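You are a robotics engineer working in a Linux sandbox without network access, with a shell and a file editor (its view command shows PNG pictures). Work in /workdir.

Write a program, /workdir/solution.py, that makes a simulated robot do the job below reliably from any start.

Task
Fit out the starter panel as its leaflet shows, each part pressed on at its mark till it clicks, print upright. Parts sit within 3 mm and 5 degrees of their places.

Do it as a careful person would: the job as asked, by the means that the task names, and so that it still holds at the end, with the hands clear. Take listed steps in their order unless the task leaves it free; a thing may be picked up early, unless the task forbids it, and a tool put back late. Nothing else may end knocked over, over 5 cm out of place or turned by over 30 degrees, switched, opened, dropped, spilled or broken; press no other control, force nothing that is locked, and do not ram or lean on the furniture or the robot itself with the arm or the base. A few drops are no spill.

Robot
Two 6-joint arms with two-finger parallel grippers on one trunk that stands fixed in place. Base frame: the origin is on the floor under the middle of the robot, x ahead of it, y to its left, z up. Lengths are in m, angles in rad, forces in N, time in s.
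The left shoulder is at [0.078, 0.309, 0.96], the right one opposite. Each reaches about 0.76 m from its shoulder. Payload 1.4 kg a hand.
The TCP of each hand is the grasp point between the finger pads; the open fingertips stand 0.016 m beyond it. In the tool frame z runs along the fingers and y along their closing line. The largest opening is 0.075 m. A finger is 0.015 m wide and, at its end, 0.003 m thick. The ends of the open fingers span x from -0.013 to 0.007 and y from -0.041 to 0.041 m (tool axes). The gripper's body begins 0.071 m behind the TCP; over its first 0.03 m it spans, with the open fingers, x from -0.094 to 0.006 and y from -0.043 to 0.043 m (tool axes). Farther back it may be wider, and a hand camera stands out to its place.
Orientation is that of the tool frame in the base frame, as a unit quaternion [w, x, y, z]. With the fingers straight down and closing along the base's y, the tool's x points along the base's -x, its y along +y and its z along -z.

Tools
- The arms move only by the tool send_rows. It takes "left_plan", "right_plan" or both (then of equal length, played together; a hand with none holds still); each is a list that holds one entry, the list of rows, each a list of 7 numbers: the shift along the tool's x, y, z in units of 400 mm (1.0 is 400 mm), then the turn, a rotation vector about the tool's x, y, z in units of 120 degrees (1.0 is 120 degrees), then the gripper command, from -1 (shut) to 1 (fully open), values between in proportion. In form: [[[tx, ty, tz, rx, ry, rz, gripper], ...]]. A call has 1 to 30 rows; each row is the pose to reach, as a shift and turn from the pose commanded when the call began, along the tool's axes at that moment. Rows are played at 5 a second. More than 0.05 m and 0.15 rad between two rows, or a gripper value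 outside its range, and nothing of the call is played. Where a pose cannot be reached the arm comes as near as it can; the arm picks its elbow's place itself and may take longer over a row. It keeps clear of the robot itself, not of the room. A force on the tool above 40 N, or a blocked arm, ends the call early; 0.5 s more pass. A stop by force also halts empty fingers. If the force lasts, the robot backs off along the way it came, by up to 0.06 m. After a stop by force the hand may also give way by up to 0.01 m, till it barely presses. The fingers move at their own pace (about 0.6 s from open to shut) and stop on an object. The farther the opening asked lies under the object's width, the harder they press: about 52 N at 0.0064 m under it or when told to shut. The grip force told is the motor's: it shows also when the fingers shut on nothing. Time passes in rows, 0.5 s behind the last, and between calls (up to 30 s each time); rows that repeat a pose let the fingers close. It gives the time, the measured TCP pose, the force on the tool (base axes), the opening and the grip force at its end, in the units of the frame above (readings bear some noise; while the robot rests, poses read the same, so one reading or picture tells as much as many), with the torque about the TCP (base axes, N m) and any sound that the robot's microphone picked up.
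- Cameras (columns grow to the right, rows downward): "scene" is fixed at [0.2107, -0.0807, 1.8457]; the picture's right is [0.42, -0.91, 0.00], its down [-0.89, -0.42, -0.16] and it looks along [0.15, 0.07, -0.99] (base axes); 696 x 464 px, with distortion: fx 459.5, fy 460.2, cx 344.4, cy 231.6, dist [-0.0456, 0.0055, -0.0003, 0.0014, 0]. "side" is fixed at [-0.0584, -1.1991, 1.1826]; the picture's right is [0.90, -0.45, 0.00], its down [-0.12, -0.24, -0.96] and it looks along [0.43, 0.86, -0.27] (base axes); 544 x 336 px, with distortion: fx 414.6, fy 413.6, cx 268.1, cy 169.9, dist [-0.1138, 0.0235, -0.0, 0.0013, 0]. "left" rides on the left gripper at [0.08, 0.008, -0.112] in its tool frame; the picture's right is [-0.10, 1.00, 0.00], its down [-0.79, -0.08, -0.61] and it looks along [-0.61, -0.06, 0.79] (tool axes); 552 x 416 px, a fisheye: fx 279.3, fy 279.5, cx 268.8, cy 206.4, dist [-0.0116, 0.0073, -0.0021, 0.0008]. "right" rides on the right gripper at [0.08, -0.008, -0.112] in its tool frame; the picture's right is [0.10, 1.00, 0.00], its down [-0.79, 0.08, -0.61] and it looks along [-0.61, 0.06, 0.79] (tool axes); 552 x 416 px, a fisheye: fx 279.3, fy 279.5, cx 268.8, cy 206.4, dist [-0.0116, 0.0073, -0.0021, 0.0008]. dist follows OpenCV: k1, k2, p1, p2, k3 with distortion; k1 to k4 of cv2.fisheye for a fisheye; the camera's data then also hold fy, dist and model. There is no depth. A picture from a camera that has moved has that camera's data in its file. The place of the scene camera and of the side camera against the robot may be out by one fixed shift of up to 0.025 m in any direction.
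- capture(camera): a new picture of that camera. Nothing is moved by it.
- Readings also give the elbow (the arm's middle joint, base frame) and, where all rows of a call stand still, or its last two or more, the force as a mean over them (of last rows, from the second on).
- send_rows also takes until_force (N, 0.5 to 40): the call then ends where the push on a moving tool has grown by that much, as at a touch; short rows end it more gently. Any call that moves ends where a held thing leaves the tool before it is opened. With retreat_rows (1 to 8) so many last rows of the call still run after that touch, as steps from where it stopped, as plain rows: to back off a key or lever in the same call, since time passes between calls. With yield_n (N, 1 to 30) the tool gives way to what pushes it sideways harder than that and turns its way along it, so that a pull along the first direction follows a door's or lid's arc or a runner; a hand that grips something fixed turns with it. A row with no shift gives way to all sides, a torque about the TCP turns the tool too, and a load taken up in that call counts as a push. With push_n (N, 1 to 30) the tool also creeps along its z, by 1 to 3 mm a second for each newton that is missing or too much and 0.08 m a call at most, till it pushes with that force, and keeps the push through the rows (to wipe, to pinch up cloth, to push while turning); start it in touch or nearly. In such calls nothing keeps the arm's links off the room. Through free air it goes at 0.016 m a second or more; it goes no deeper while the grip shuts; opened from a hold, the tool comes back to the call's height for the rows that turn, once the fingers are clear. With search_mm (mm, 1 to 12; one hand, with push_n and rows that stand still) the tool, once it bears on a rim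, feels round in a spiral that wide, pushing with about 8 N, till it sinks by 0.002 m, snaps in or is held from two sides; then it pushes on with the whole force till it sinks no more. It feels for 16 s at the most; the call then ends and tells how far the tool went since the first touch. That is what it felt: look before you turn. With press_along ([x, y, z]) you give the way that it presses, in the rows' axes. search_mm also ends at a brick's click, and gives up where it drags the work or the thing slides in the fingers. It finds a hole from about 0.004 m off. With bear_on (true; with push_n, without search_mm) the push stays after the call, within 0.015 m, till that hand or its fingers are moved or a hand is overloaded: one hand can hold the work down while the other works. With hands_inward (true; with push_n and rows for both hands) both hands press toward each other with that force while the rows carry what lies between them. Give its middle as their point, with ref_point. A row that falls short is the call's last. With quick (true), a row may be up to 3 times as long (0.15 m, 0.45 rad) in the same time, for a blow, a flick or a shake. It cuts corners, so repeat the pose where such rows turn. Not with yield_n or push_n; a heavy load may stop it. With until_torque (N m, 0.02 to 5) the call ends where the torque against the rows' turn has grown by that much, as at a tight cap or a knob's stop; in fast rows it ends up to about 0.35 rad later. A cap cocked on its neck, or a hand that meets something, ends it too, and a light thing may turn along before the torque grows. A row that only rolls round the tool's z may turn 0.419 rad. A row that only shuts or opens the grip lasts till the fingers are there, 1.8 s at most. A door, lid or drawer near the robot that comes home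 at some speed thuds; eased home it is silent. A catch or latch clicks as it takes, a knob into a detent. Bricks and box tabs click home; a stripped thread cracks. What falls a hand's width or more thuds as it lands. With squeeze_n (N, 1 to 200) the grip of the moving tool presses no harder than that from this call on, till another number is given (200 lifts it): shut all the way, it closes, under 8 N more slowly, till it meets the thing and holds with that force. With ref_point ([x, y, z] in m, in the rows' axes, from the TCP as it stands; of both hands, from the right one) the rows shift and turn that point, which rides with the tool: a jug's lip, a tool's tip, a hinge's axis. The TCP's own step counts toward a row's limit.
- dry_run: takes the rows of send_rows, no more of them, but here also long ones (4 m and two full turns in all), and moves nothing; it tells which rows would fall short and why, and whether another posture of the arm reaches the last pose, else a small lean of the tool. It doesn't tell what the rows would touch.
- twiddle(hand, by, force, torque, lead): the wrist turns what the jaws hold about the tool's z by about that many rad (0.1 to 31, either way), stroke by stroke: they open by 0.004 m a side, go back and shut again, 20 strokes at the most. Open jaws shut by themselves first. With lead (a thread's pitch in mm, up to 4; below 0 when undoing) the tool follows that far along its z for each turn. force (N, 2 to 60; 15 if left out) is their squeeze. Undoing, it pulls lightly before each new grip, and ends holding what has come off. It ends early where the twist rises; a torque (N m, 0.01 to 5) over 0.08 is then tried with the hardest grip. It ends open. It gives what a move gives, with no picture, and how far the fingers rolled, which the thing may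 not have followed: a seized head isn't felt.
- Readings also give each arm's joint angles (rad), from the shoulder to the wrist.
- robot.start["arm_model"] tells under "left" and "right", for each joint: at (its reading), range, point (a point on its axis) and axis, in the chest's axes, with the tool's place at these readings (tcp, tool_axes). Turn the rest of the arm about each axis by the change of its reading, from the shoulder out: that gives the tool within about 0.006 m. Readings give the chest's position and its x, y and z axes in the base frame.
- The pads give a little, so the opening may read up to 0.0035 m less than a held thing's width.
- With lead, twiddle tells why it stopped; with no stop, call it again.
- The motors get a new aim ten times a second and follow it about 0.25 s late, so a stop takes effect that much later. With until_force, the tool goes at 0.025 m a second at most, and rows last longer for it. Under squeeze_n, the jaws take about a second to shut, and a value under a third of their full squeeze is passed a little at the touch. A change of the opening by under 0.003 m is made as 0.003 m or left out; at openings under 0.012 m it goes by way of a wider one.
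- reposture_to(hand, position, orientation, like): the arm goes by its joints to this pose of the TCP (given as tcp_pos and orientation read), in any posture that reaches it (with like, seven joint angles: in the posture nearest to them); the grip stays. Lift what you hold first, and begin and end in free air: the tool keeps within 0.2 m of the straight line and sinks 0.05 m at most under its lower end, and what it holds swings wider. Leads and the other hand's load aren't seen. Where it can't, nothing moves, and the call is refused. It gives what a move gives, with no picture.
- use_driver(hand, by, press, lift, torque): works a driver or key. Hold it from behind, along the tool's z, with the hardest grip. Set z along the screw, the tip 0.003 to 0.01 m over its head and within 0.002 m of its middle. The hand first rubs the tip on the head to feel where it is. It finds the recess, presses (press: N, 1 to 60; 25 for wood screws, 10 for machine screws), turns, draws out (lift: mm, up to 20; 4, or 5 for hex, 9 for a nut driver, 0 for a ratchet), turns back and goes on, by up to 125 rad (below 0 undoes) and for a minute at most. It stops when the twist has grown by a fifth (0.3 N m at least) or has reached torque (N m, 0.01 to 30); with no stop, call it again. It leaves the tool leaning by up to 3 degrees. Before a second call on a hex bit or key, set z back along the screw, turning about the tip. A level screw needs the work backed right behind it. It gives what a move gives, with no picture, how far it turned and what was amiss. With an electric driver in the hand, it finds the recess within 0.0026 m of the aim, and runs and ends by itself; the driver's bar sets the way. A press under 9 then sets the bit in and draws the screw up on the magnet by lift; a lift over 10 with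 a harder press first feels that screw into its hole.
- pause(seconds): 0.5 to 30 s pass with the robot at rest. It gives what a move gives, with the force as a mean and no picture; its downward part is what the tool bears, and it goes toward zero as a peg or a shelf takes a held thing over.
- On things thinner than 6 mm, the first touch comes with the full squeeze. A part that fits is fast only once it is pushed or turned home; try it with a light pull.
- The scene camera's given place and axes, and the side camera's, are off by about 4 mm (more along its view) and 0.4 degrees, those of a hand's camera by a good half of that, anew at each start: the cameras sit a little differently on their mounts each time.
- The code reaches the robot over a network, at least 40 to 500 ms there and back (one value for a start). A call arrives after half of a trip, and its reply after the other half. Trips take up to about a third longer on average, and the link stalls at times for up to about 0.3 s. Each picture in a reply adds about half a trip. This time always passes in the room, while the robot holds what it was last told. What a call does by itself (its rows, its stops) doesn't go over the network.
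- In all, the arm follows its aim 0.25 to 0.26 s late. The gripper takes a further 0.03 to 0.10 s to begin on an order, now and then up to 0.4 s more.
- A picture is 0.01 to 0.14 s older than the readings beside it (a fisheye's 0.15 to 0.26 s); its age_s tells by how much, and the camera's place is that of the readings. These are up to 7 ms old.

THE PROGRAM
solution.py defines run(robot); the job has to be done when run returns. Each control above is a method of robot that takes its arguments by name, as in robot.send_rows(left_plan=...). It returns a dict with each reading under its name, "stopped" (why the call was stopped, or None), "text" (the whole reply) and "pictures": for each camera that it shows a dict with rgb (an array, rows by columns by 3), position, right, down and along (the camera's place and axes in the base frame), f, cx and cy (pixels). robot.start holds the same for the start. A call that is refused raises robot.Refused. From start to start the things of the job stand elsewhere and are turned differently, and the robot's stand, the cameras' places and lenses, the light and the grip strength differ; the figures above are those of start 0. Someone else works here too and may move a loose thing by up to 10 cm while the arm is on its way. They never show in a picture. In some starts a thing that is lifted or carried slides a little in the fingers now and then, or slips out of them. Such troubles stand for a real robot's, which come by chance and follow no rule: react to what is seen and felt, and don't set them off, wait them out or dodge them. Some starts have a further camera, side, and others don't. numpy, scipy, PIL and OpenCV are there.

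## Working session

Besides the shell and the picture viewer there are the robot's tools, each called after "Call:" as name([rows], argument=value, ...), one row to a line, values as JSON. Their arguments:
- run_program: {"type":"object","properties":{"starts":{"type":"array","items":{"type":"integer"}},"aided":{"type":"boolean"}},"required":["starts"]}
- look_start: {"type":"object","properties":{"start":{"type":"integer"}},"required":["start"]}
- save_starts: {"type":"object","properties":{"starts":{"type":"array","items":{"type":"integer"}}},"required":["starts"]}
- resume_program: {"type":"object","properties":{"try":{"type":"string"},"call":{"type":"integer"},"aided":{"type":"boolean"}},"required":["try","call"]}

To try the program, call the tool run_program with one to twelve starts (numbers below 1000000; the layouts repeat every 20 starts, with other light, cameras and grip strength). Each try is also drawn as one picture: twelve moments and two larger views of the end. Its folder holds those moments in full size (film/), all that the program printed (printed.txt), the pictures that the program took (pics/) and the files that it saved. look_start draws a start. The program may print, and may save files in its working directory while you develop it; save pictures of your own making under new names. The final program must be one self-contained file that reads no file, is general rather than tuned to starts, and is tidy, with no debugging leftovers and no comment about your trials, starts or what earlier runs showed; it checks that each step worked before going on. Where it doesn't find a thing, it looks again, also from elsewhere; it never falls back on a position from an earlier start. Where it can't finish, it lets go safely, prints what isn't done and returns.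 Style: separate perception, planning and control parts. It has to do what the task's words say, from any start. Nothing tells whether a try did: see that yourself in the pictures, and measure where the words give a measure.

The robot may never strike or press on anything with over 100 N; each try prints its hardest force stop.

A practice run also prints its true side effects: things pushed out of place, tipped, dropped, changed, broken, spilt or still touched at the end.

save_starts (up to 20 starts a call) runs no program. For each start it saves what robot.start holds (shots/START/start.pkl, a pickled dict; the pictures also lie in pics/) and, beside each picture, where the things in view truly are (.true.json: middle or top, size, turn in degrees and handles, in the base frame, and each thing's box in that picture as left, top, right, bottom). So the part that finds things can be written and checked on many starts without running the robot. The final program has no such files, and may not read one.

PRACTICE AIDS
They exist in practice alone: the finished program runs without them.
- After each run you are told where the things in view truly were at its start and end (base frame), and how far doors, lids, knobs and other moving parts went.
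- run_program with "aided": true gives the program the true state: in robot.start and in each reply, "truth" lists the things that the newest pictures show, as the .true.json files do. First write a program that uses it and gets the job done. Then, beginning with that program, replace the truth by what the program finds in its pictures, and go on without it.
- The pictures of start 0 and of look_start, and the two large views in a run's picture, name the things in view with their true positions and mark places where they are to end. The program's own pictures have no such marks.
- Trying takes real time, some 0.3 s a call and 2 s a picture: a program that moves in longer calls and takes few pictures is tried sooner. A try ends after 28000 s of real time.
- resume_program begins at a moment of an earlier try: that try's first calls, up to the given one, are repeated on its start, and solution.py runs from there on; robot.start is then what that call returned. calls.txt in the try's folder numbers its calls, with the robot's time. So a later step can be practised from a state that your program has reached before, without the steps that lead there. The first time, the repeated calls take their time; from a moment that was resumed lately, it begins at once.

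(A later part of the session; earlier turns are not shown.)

```bash
cd /workdir; wc -l src/*.py dev/y0.py; cat src/k_arm.py
```

```text
    65 src/a_geometry.py
   132 src/b_shapes.py
   137 src/c_kit.py
   135 src/d_robot.py
   221 src/e_vision.py
   155 src/f_calibration.py
   252 src/g_finding.py
    89 src/g_scene.py
   208 src/h_planning.py
   204 src/i_regrasp.py
   190 src/k_arm.py
   292 src/l_skills.py
    37 dev/y0.py
  2117 total


# =============================================================================
# Control: one arm, steered by its joints
# =============================================================================

class Setback(Exception):
    """A step went wrong in a way that a fresh look and another attempt may mend."""


class Lag:
    """How far ahead of the soft, sticky joints their aims have to be; learnt from moves through free air.

    The unknowns, six of each: the joints' friction, their droop, and an offset of the commanded pose."""

    FRICTION = np.array([3.5, 5.5, 7, 9.5, 10.5, 11]) * 0.001
    SIGMA = np.r_[0.3 * FRICTION, [0.003] * 6, [0.7 * MM] * 3, [0.002] * 3]
    FRICTION_BY_LOAD = np.array([0.1, 0.125, 0.1, 0.08, 0.11, 0.1])
    DROOP_BY_WEIGHT = np.array([0, 0.03, 0, 0, 0.06, 0])

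    def __init__(self, kinematics):
        self.kinematics = kinematics
        self.values, self.covariance = np.r_[self.FRICTION, np.zeros(12)], np.diag(self.SIGMA ** 2)

    def _slopes(self, q, direction):
        return np.c_[np.diag(direction), np.eye(6), np.linalg.pinv(self.kinematics.jacobian(q, PAD))]

    def lead(self, q, direction, torques):
        """For joints to move in these directions (0: to rest easy) while they put these torques on a load."""
        weight = self.kinematics.weight_torques(q)
        effort = torques - self.DROOP_BY_WEIGHT * weight + direction * self.FRICTION_BY_LOAD * np.abs(weight - torques)
        return self._slopes(q, direction) @ self.values + effort / JOINT_STIFFNESS

    def learn(self, q, direction, surprise):
        slopes, surprise = self._slopes(q, direction)[direction != 0], surprise[direction != 0]
        noise = (slopes[:, 12:] * self.SIGMA[12:] ** 2) @ slopes[:, 12:].T + 0.0015 ** 2 * np.eye(len(slopes))
        self.covariance += np.diag((0.07 * self.SIGMA) ** 2)
        spread = slopes @ self.covariance @ slopes.T
        misfit = surprise @ np.linalg.solve(spread + noise, surprise)
        gain = self.covariance @ slopes.T @ np.linalg.inv(spread + noise * max(misfit / 12, 1) ** 2)
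        self.values += gain @ surprise
        self.covariance -= gain @ slopes @ self.covariance


class Arm:
    """Sends rows that make the joints follow given angles."""

    REST = np.zeros(6)

    def __init__(self, robot, hand):
        self.robot, self.hand = robot, hand
        self.kinematics = Kinematics(hand)
        self.lag, self.calibration, self.correction = Lag(self.kinematics), None, pose()
        self.q, self.drift, self.torques = np.zeros((3, 6))
        self.aim, self.opening, self.burden, self.clicked = None, FULL_GAP, 0.0, False
        self.read(robot.start)

    def read(self, reply):
        """Take in a reply.  The joints read in coarse steps; the places of the tool and the elbow refine them."""
        w, *xyz = reply[self.hand + "_orientation"]
        self.told = pose(Rotation.from_quat([*xyz, w]).as_matrix(), reply[self.hand + "_tcp_pos"])
        q = self.kinematics.refine(np.delete(reply[self.hand + "_joint angles"], 2), self.told[:3, 3], reply[self.hand + "_elbow"])
        self.drift = np.clip(self.drift + (q - self.q) / 0.002, -1, 1)
        self.q, self.gap = q, reply[self.hand + "_finger_gap"]
        for sound in re.findall("snap|click|pop", str(reply.get("heard"))):
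            self.clicked = sound != "pop"

    @property
    def tool(self):
        """The tool's pose in the world, as corrected by the last picture."""
        return self.correction @ self.calibration.tool(self.q, self.drift, self.torques)

    @property
    def centred(self):
        """The readings with each joint in the middle of its play."""
        return self.q - self._play(self.q, self.drift)

    def joints(self, tool):
        return self.calibration.joints(inverse(self.correction) @ tool)

    def jacobian(self, point):
        return self.calibration.jacobian(self.q, point)

    def _play(self, q, direction):
        return self.calibration.true_angles(q) - self.calibration.true_angles(q, direction) if self.calibration else 0

    def _aim(self, q, direction):
        lifting = self.burden * self.kinematics.jacobian(q, PAD)[2]
        return q + self._play(q, direction) + self.lag.lead(q, direction, self.torques + lifting)

    def _resume(self):
        """Command the pose that the arm has, so that rows count from a known pose again."""
        self.aim, T = self.q, self.kinematics.forward(self.q)
        x, y, z, w = Rotation.from_matrix(T[:3, :3]).as_quat().tolist()
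        with contextlib.suppress(self.robot.Refused):
            self.read(self.robot.reposture_to(hand=self.hand, position=T[:3, 3].tolist(), orientation=[w, x, y, z],
                                              like=np.insert(self.q, 2, 0).tolist()))

    def _send(self, aims, pace=1.0):
        """Lead the joints' aims through these angles, at that share of the top speed."""
        if self.aim is None:
            self._resume()
        steps, last = [], self.aim
        for aim in np.clip(aims, JOINT_LOW + 0.003, JOINT_HIGH - 0.003):
            poses = self.kinematics.forward(np.linspace(last, aim, 9))
            moves = np.linalg.inv(poses[:-1]) @ poses[1:]
            size = max(np.linalg.norm(moves[:, :3, 3], axis=1).max() / 0.046,
                       np.linalg.norm(rotvec(moves[:, :3, :3]), axis=1).max() / 0.135)
            steps += list(np.linspace(last, aim, int(8 * size / pace) + 2)[1:])
            last = aim
        for first in range(0, len(steps), 20):
            chunk = steps[first:first + 20]
            moves = inverse(self.kinematics.forward(self.aim)) @ self.kinematics.forward(chunk)
            rows = np.c_[moves[:, :3, 3] / 0.4, rotvec(moves[:, :3, :3]) / np.radians(120),
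                         np.full(len(chunk), np.clip(2 * self.opening / FULL_GAP - 1, -1, 1))]
            try:
                reply = self.robot.send_rows(**{self.hand + "_plan": [rows.tolist()]})
            except self.robot.Refused as refusal:
                raise Setback(f"the {self.hand} arm refused a move: {refusal}") from None
            self.read(reply)
            self.aim = chunk[-1]
            if reply["stopped"] or any("out of reach" in key for key in reply):
                self.aim, self.torques = None, self.REST
                raise Setback(f"the {self.hand} arm fell short: {reply['stopped'] or 'out of reach'}")

    def follow(self, waypoints, pace=1.0):
        """Move through free air along these readings."""
        self.torques = self.REST
        aims, last = [], self.centred
        for q in waypoints:
            travel = q - last
            direction = np.clip(travel / 0.004, -1, 1)
            under_way = last + travel * min(0.03 / (np.abs(travel).max() + 1e-9), 0.3)
            aims += [self._aim(under_way, direction), self._aim(q, direction)]
            last = q
        self._send(aims + aims[-1:] * 2, pace)
        note(follow=(self.hand, last - travel, last, self.aim, self.q))
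        note("f%.1f" % (apart(self.kinematics.forward(last), self.kinematics.forward(self.centred))[0] * 1000), end=" ")
        if np.abs(travel).max() > 0.2:
            self.lag.learn(last, direction * (np.abs(travel) > 0.015), last - self.centred)

    def _step(self, step, urge=0.0, pace=1.0):
        """Move some joints a little, with an extra urge against sticking, while the others rest."""
        before = self.centred
        self._send([self._aim(before + step + urge * np.sign(step), np.sign(step))] * 2, pace)
        note(nudge=(self.hand, before, before + step, self.aim, self.centred))
        return (self.centred - before) * np.sign(step) < 0.4 * np.abs(step)

    def steer(self, tool, tolerance, point=PAD, weights=PLAIN_WEIGHTS):
        """Go slowly to a nearby pose, till a point of the tool frame misses its place by a weighted twist this small."""
        q, urge = self.joints(tool), np.zeros(6)
        if self.torques.any() or np.linalg.norm(PLAIN_WEIGHTS @ self.jacobian(point) @ (q - self.centred)) > 6 * MM:
            self.follow([q], 0.35)
        for _ in range(6):
            jacobian = weights @ self.jacobian(point)
            error = jacobian @ (q - self.centred)
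            step = plan_nudge(jacobian, error)
            note("%.1f" % (np.linalg.norm(error) * 1000), end=" ")
            if np.linalg.norm(error) < tolerance or not step.any() or urge.max() > 0.007:
                break
            urge += 0.0025 * self._step(step, urge)

    def lower(self, point, height):
        """Lower a point of the tool frame by the shoulder alone, so that its way there is certain."""
        step = SHOULDER * max(height / -self.jacobian(point)[2, 1], LEAST_STEPS[1])
        if self._step(step).any():
            self._step(step, 0.005)

    def press(self, point, force, sideways=None):
        """Bear on what a point of the tool frame rests on with this force (world axes), and meanwhile shift
        that point sideways.  The shoulder takes up the arm's give."""
        jacobian = self.jacobian(point)
        before = self.calibration.true_angles(self.q, self.drift, self.torques)
        self.torques = force @ jacobian[:3]
        give = jacobian @ (self.calibration.true_angles(self.q, self.drift, self.torques) - before)
        step = SHOULDER * (max(give[2], 0) / -jacobian[2, 1] + 0.002)
        if sideways is not None:
            weights = sliding_weights(jacobian, 0, (0.02, 0.02, 0.02))
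            step += plan_nudge(weights @ jacobian * (1, 0, 0, 1, 1, 0), np.r_[sideways, 0, 0, 0, 0] - weights @ give)
        self._step(step, pace=0.3)

    def relax(self):
        self.torques = self.REST
        self._step(self.REST, pace=0.3)

    def grip(self, opening):
        if self.torques.any():
            self.relax()
        self.opening = opening
        self._send([self._aim(self.centred, self.REST)] * 5)
```

```bash
cd /workdir; cat src/l_skills.py; cat dev/y0.py; cat dev/mk.sh dev/build.sh
```

```text
# =============================================================================
# Control: looking, picking, setting down and pressing on
# =============================================================================

class Workcell:
    """Both arms and the scene.  One arm works at a time, while the other is parked."""

    def __init__(self, robot):
        self.robot, self.scene = robot, Scene()
        self.arms = {hand: Arm(robot, hand) for hand in HANDS}
        self.arm = self.arms["left"]
        self.load = self.hold = None

    @property
    def calibrations(self):
        return {hand: arm.calibration for hand, arm in self.arms.items()}

    def planner(self):
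        """A planner for the part in the hand."""
        return Planner(self.calibrations, self.scene.obstacles(self.load), self.load, self.hold)

    # ---- getting about

    def space(self, arm, wary=False):
        """What an arm has to keep clear of; `wary` adds all places where an unseen part may be."""
        return Space(arm.calibration, self.scene.obstacles(self.load) + [UNSURVEYED] * wary)

    def use(self, hand):
        if self.arm is not self.arms[hand]:
            self.park()
            self.arm = self.arms[hand]
        return self.arm

    def park(self):
        if np.abs(self.arm.q - PARKED).max() > 0.1:
            self.travel(PARKED)

    def travel(self, q, wary=False):
        arm = self.arm
        load = Body(self.load.shape, inverse(self.hold.grasp)) if self.load else None
        way = self.space(arm, wary).route(arm.q, q, max(arm.gap, arm.opening), load)
        if way is None:
            raise Setback(f"the {arm.hand} arm has no free way")
        arm.correction = pose()
        arm.follow(way, 0.7 if load else 1.0)

    def back_off(self):
        tool = self.arm.tool
        self.arm.follow([self.arm.joints(shift(HOVER * way_out(tool)) @ tool)], 0.35)

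    # ---- looking

    def look(self, free=True):
        """A picture from the working hand, placed in the world; `free` tells that the hand touches nothing."""
        arm, calibration = self.arm, self.arm.calibration
        arm.correction = pose()
        view = View(self.robot.capture(camera=arm.hand)["pictures"][arm.hand], arm.tool @ calibration.mount)
        view.block_hand(arm.tool, arm.gap)
        if self.load:
            self.load.T = arm.tool @ inverse(self.hold.grasp)
        note(before=view.T)
        fit = self.scene.register(view, (2 if free else 6) * calibration.doubt(arm.q))
        if fit and free:
            calibration.learn(arm.q, arm.drift, view.T, fit.information)
        arm.correction = view.T @ inverse(calibration.mount) @ inverse(arm.tool)
        note(look=(self, view))
        return view

    def look_at(self, point, distance, merit):
        """Look at a point from the viewpoint that a function of the readings and lines of sight rates best."""
        for extra in (0, 0.04, 0.08):
            q, sights = self.space(self.arm, True).viewpoints(np.array(point), distance + extra)
            if len(q):
                self.arm.opening = FULL_GAP
                self.travel(q[merit(q, sights).argmax()], True)
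                return [self.look()]
        return []

    def find_panel(self):
        """Park both arms and place the panel roughly, by the fixed camera."""
        mounts = {hand: inverse(arm.told) @ camera_pose(self.robot.start["pictures"][hand]) for hand, arm in self.arms.items()}
        for arm in self.arms.values():
            arm.follow([PARKED])
        picture = self.robot.capture(camera="scene")["pictures"]["scene"]
        base = inverse(pose(about(Z, -90), (0.45, 0, 0.74)))
        for search in ((0.25, np.arange(-0.1, 0.11, 0.05), range(-30, 31, 5), 12 * MM),
                       (0.03, np.arange(-0.04, 0.041, 0.01), range(-3, 4))):
            base = inverse(search_panel(View(picture, base @ camera_pose(picture)), *search)[1]) @ base
        for hand, arm in self.arms.items():
            arm.calibration = Calibration(arm.kinematics, base, mounts[hand])

    def calibrate(self, hand):
        """Look at the panel in postures as unlike each other as may be."""
        arm, postures, views = self.use(hand), [], []

        def merit(q, sights):
            novelty = [np.linalg.norm((q - other) * (1, 1, 1, 1, 1, 0.6), axis=1) for other in postures]
            return -4 * sights[:, 2] + (np.min(novelty, 0) if postures else -0.3 * np.abs(q[:, 5]))

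        for x, y, distance in ((0, 0, 0.36), (0.03, 0, 0.33)) + ((0.05, -0.03, 0.3),) * 3 + ((0.1, 0, 0.3),):
            views += self.look_at((arm.kinematics.sign * x, y, 0), distance, merit)
            postures.append(arm.q)
        return views

    def scan(self, hand, spots, distance=0.29):
        """Look down on each of these spots."""
        arm = self.use(hand)

        def merit(q, sights):
            return -6 * sights[:, 2] - 0.3 * np.abs(q - arm.q).max(1) - 0.5 * np.abs(arm.calibration.tool(q)[:, 0, 0])

        return [view for x, y in spots for view in self.look_at((x, y, 0), distance, merit)]

    def scan_side(self, hand):
        spots = [(0.18, 0.16), (0.19, 0.02), (0.19, -0.13), (0.29, -0.07), (0.29, 0.08), (0.38, 0.14), (0.39, 0), (0.38, -0.14)]
        return self.scan(hand, np.array(spots) * (self.arms[hand].kinematics.sign, 1))

    def start_up(self):
        """Find the panel, learn the arms' errors, and find the parts and the leaflet."""
        self.find_panel()
        views = []
        for hand, calibration in self.calibrations.items():
            own = self.calibrate(hand) + self.scan_side(hand)
            calibration.fingertips = find_fingertips(own, calibration.mount)
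            calibration.solve()
            views += own
        self.scene.revise(views, WHOLE_TABLE)
        self.scene.leaflet = find_leaflet(views)

    def search(self, point):
        """Look anew at the surroundings of a point, and at the whole table if a part stays missing."""
        note("  SEARCH", point * 1000, [k.name for k in self.scene.missing])
        ring = np.array([(0, 0), (0.06, 0.06), (0.06, -0.06), (-0.06, -0.06), (-0.06, 0.06)])
        hand = self.arm.hand if abs(point[0]) < 0.08 else HANDS[int(point[0] > 0)]
        views = self.scan(hand, point[:2] + ring, 0.27)
        self.scene.revise(views, point[:2] + np.outer(SIDES, (0.18, 0.18)), True)
        if self.scene.missing:
            views += self.scan(hand, 1.3 * ring + (0, -0.03)) + self.scan_side(hand) + self.scan_side(HANDS[hand == HANDS[0]])
            self.scene.revise(views, WHOLE_TABLE, True)

    def watch_load(self, free=True):
        """Look how the part lies in the hand, and where that is."""
        view = self.look(free)
        seen = self.scene.track_load(view, self.arm.tool, self.load)
        if self.arm.gap < 3 * MM:
            raise Setback(f"the {self.load.kind.name} is no longer in the hand")
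        self.hold = self.hold._replace(grasp=inverse(self.load.T) @ self.arm.tool)
        return view

    # ---- handling

    def pick(self, part, hold):
        arm = self.use(hold.hand)
        planned, up = part.T, way_out(part.T @ hold.reach)
        arm.opening = hold.opening
        self.travel(arm.calibration.joints(shift(HOVER * up) @ part.T @ hold.reach))
        for height in (14 * MM, 0):
            view = self.look()
            if not self.scene.confirm([view], part) or np.any(np.array(apart(planned, part.T)) > (8 * MM, 10)):
                raise Setback(f"the {part.kind.name} isn't where it was")
            if height and self.scene.strays(view, part.middle):
                raise Setback(f"a part near the {part.kind.name} isn't where it was")
            arm.steer(shift(height * up) @ part.T @ hold.reach, tolerance=1.5 * MM)
        arm.grip(0)
        note("   gap %.1f of %.1f" % (arm.gap * 1000, hold.width * 1000))
        if abs(arm.gap - hold.width) > 4 * MM:
            arm.grip(hold.opening)
            self.back_off()
            raise Setback(f"the fingers didn't shut on the {part.kind.name} as they should")
        self.load, self.hold = part, hold
        self.back_off()
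        self.watch_load()

    def bring(self, T, offset, tolerance):
        """Steer the held part to an offset (mm) from a pose and look; gives by how much it misses that."""
        goal = shift(np.array(offset) * MM) @ T
        self.arm.steer(goal @ self.hold.grasp, inverse(self.hold.grasp)[:3, 3], tolerance)
        self.watch_load()
        note("   at", to_twist(shift(-T[:3, 3]) @ self.load.T @ pose(T[:3, :3].T)) * 1000)
        return self.load.T[:3, 3] - goal[:3, 3]

    def let_go(self):
        self.arm.grip(self.arm.gap + JAW_ROOM)
        self.load = self.hold = None
        self.back_off()

    def set_down(self, T):
        arm, part = self.arm, self.load
        self.travel(arm.calibration.joints(shift(HOVER * Z) @ T @ self.hold.grasp))
        self.watch_load()
        self.bring(T, (0, 0, 6), 1.5 * MM)
        q = arm.joints(shift((BOARD_Z - part.corners[:, 2].min()) * Z) @ arm.tool)
        arm.send([q + arm.lead(np.sign(q - arm.q))] * 2, 0.15)
        arm.push(q, PAD, -4 * Z)
        part.T = arm.tool @ inverse(self.hold.grasp)
        self.let_go()
        if not self.scene.confirm([self.look()], part):
            raise Setback(f"the {part.kind.name} didn't stay as it was set down")

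    def press_on(self, seat):
        arm, part = self.arm, self.load
        self.travel(arm.calibration.joints(shift(10 * MM * X + HOVER * Z) @ seat @ self.hold.grasp))
        self.watch_load()
        self.bring(seat, (4, 0, 15), 1.5 * MM)
        arm.clicks = 0
        for aside in (0.3, 1.2, -0.6):
            for _ in range(3):
                miss = self.bring(seat, (aside, 0, 10), 0.7 * MM)
                if np.abs(miss[:2]).max() < 0.8 * MM:
                    break
            q, foot = arm.joints(shift(2 * MM * Z + aside * MM * X) @ seat @ self.hold.grasp), inverse(self.hold.grasp)[:3, 3]
            arm.send([q + arm.lead(np.clip((q - arm.q) / 0.002, -1, 1))] * 2, 0.15)
            arm.push(q, foot, -5 * Z)
            self.watch_load(False)
            note("   touch", to_twist(shift(-seat[:3, 3]) @ self.load.T @ pose(seat[:3, :3].T)) * 1000)
            for force in np.arange(12, HARDEST_PRESS + 1, 4):
                if not arm.clicks:
                    arm.push(q, foot, -force * Z)
                    note("F", force, end=" ")
            arm.push(q, foot, -2 * Z)
            self.watch_load(False)
            note("   pressed", arm.clicks, to_twist(shift(-seat[:3, 3]) @ self.load.T @ pose(seat[:3, :3].T)) * 1000)
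            if arm.clicks:
                break
        else:
            raise Setback(f"the {part.kind.name} didn't click")
        part.seated = True
        self.let_go()
        self.scene.confirm([self.look()], part)
        note("   SEATED", part.kind.name, to_twist(shift(-seat[:3, 3]) @ part.T @ pose(seat[:3, :3].T)) * 1000)

    def carry_out(self, move, seat):
        """Pick a part up and take it where it goes best as it really lies in the hand."""
        self.pick(move.part, move.hold)
        move = self.planner().aside() if seat is None or not move.part.print_known else self.planner().towards(seat)
        note("   then", move.pressing, "%.1f" % move.cost, move.destination[:3, 3] * 1000, "z", (move.destination @ self.hold.grasp)[:3, 2])
        if np.isinf(move.cost):
            raise Setback(f"the {move.part.kind.name} lies badly in the hand")
        (self.press_on if move.pressing else self.set_down)(move.destination)

    def free_hand(self):
        """Set down what the hand holds, or note that it has lost it."""
        if self.load and self.arm.gap < 3 * MM:
            self.scene.parts.remove(self.load)
            self.load = self.hold = None
        elif self.load:
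            self.back_off()
            self.watch_load()
            self.set_down(self.planner().aside().destination)


# =============================================================================
# The job
# =============================================================================

def do_step(cell, step):
    """Fit one part of the leaflet; tells whether it is on."""
    kind, seat = STEPS[step]
    spared, doubtful = [], None
    for _ in range(12):
        move = None
        try:
            cell.free_hand()
            if doubtful is not None or not any(part.kind is kind for part in cell.scene.loose):
                cell.search(np.zeros(3) if doubtful is None else doubtful)
                doubtful = None
            if not any(part.kind is kind for part in cell.scene.loose):
                return False
            move = plan_step(cell.calibrations, cell.scene, step, spared)
            if move is None:
                return False
            note(move=(step, move))
            spared.append(move.part)
            cell.carry_out(move, seat if move.part.kind is kind else None)
        except Setback as setback:
            print(f"Step {step + 1}: {setback}.")
            note("  SETBACK", setback)
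            doubtful = move.part.middle if move and not cell.load else cell.arm.tool[:3, 3]
        if move and move.part.seated:
            return True
    return False


def run(robot):
    cell = Workcell(robot)
    cell.start_up()
    for step in range(len(STEPS)):
        if not do_step(cell, step):
            note("FAILED", step)
    cell.park()

# ---- dev
import pickle,time,sys
np.set_printoptions(suppress=True,linewidth=200,precision=1)
cv2.setNumThreads(1)
OUT=open('out.txt','w'); LOGF=open('log.pkl','wb'); CUR={}; N=[0]; CELL=[None]
def flush():
    if CUR: pickle.dump(dict(CUR),LOGF); LOGF.flush(); CUR.clear()
def note(*a,end='\n',look=None,move=None,**k):
    if a: print(*a,file=OUT,flush=True,end=end)
    CUR.update(k)
    if look:
        c,v=look; a=c.arm; CELL[0]=c
        CUR.update(T=v.T,tool=a.tool,q=a.q,drift=a.drift,gap=a.gap,match=v.match,parts=[(p.kind.name,p.T,p.seated,p.facing) for p in c.scene.parts],load=c.scene.parts.index(c.load) if c.load else None,leaflet=c.scene.leaflet and c.scene.leaflet.T,
                   cal={h:(x.values,x.base,x.mount) for h,x in c.calibrations.items()})
        if c.scene.parts or v.match<.45: note('    #%d m%.2f e%.1f'%(N[0],v.match,1000*np.linalg.norm(apply(v.T,[0,0,.15])-apply(CUR['before'],[0,0,.15]))),end='')
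    if move:
        s,m=move; note('STEP',s,m.part.kind.name,m.hold.hand,'press' if m.pressing else 'down','cost %.1f'%m.cost,'at',m.part.middle*1000,'up',m.part.T[2,:3],'z',(m.part.T@m.hold.reach)[:3,2],'pad',apply(m.hold.grasp,PAD)*1000,'y',m.hold.grasp[:3,1],'#',N[0],'cpu %.0f'%time.process_time())
class Rec:
    def __init__(s,r): s.r=r; s.start=r.start; s.Refused=r.Refused
    def __getattr__(s,n):
        def f(**k):
            flush(); N[0]+=1; rep=getattr(s.r,n)(**k); r=dict(rep); r.pop('text',0)
            if n=='capture':
                p=dict(r['pictures'][k['camera']]); p['rgb']=cv2.imencode('.jpg',np.asarray(p['rgb']),[1,97,cv2.IMWRITE_JPEG_SAMPLING_FACTOR,0x111111])[1]; r['pictures']=p
            CUR.update(n=N[0],kind=n,rep=r,cam=k.get('camera'),held=CELL[0] and CELL[0].load and CELL[0].load.kind.name)
            odd={x:rep[x] for x in rep if x not in s.start and x!='truth' and 'mean' not in x and 'allow' not in x and 'stop' not in x}
            if n!='capture' and (odd or rep.get('stopped')): note('   !!',N[0],odd,rep.get('stopped'))
            return rep
        return f
_run=run
def run(robot):
    CUR.update(n=0,kind='start',rep={k:v for k,v in robot.start.items() if k!='pictures'})
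    try: _run(Rec(robot))
    except Exception:
        import traceback; note(traceback.format_exc())
    finally: flush(); note('END calls',N[0],'cpu %.0f'%time.process_time())
#!/bin/bash
cd /workdir; bash dev/build.sh; (echo "import os; os.environ['OPENBLAS_NUM_THREADS']='1'"; cat dev/lib.py; for f in "$@"; do cat dev/$f.py; done) > solution.py; python -m py_compile solution.py
#!/bin/bash
cd /workdir; cat src/[a-z]_*.py > dev/lib.py; (cat dev/lib.py; echo; echo "def note(*a,**k): pass") > dev/libn.py
```

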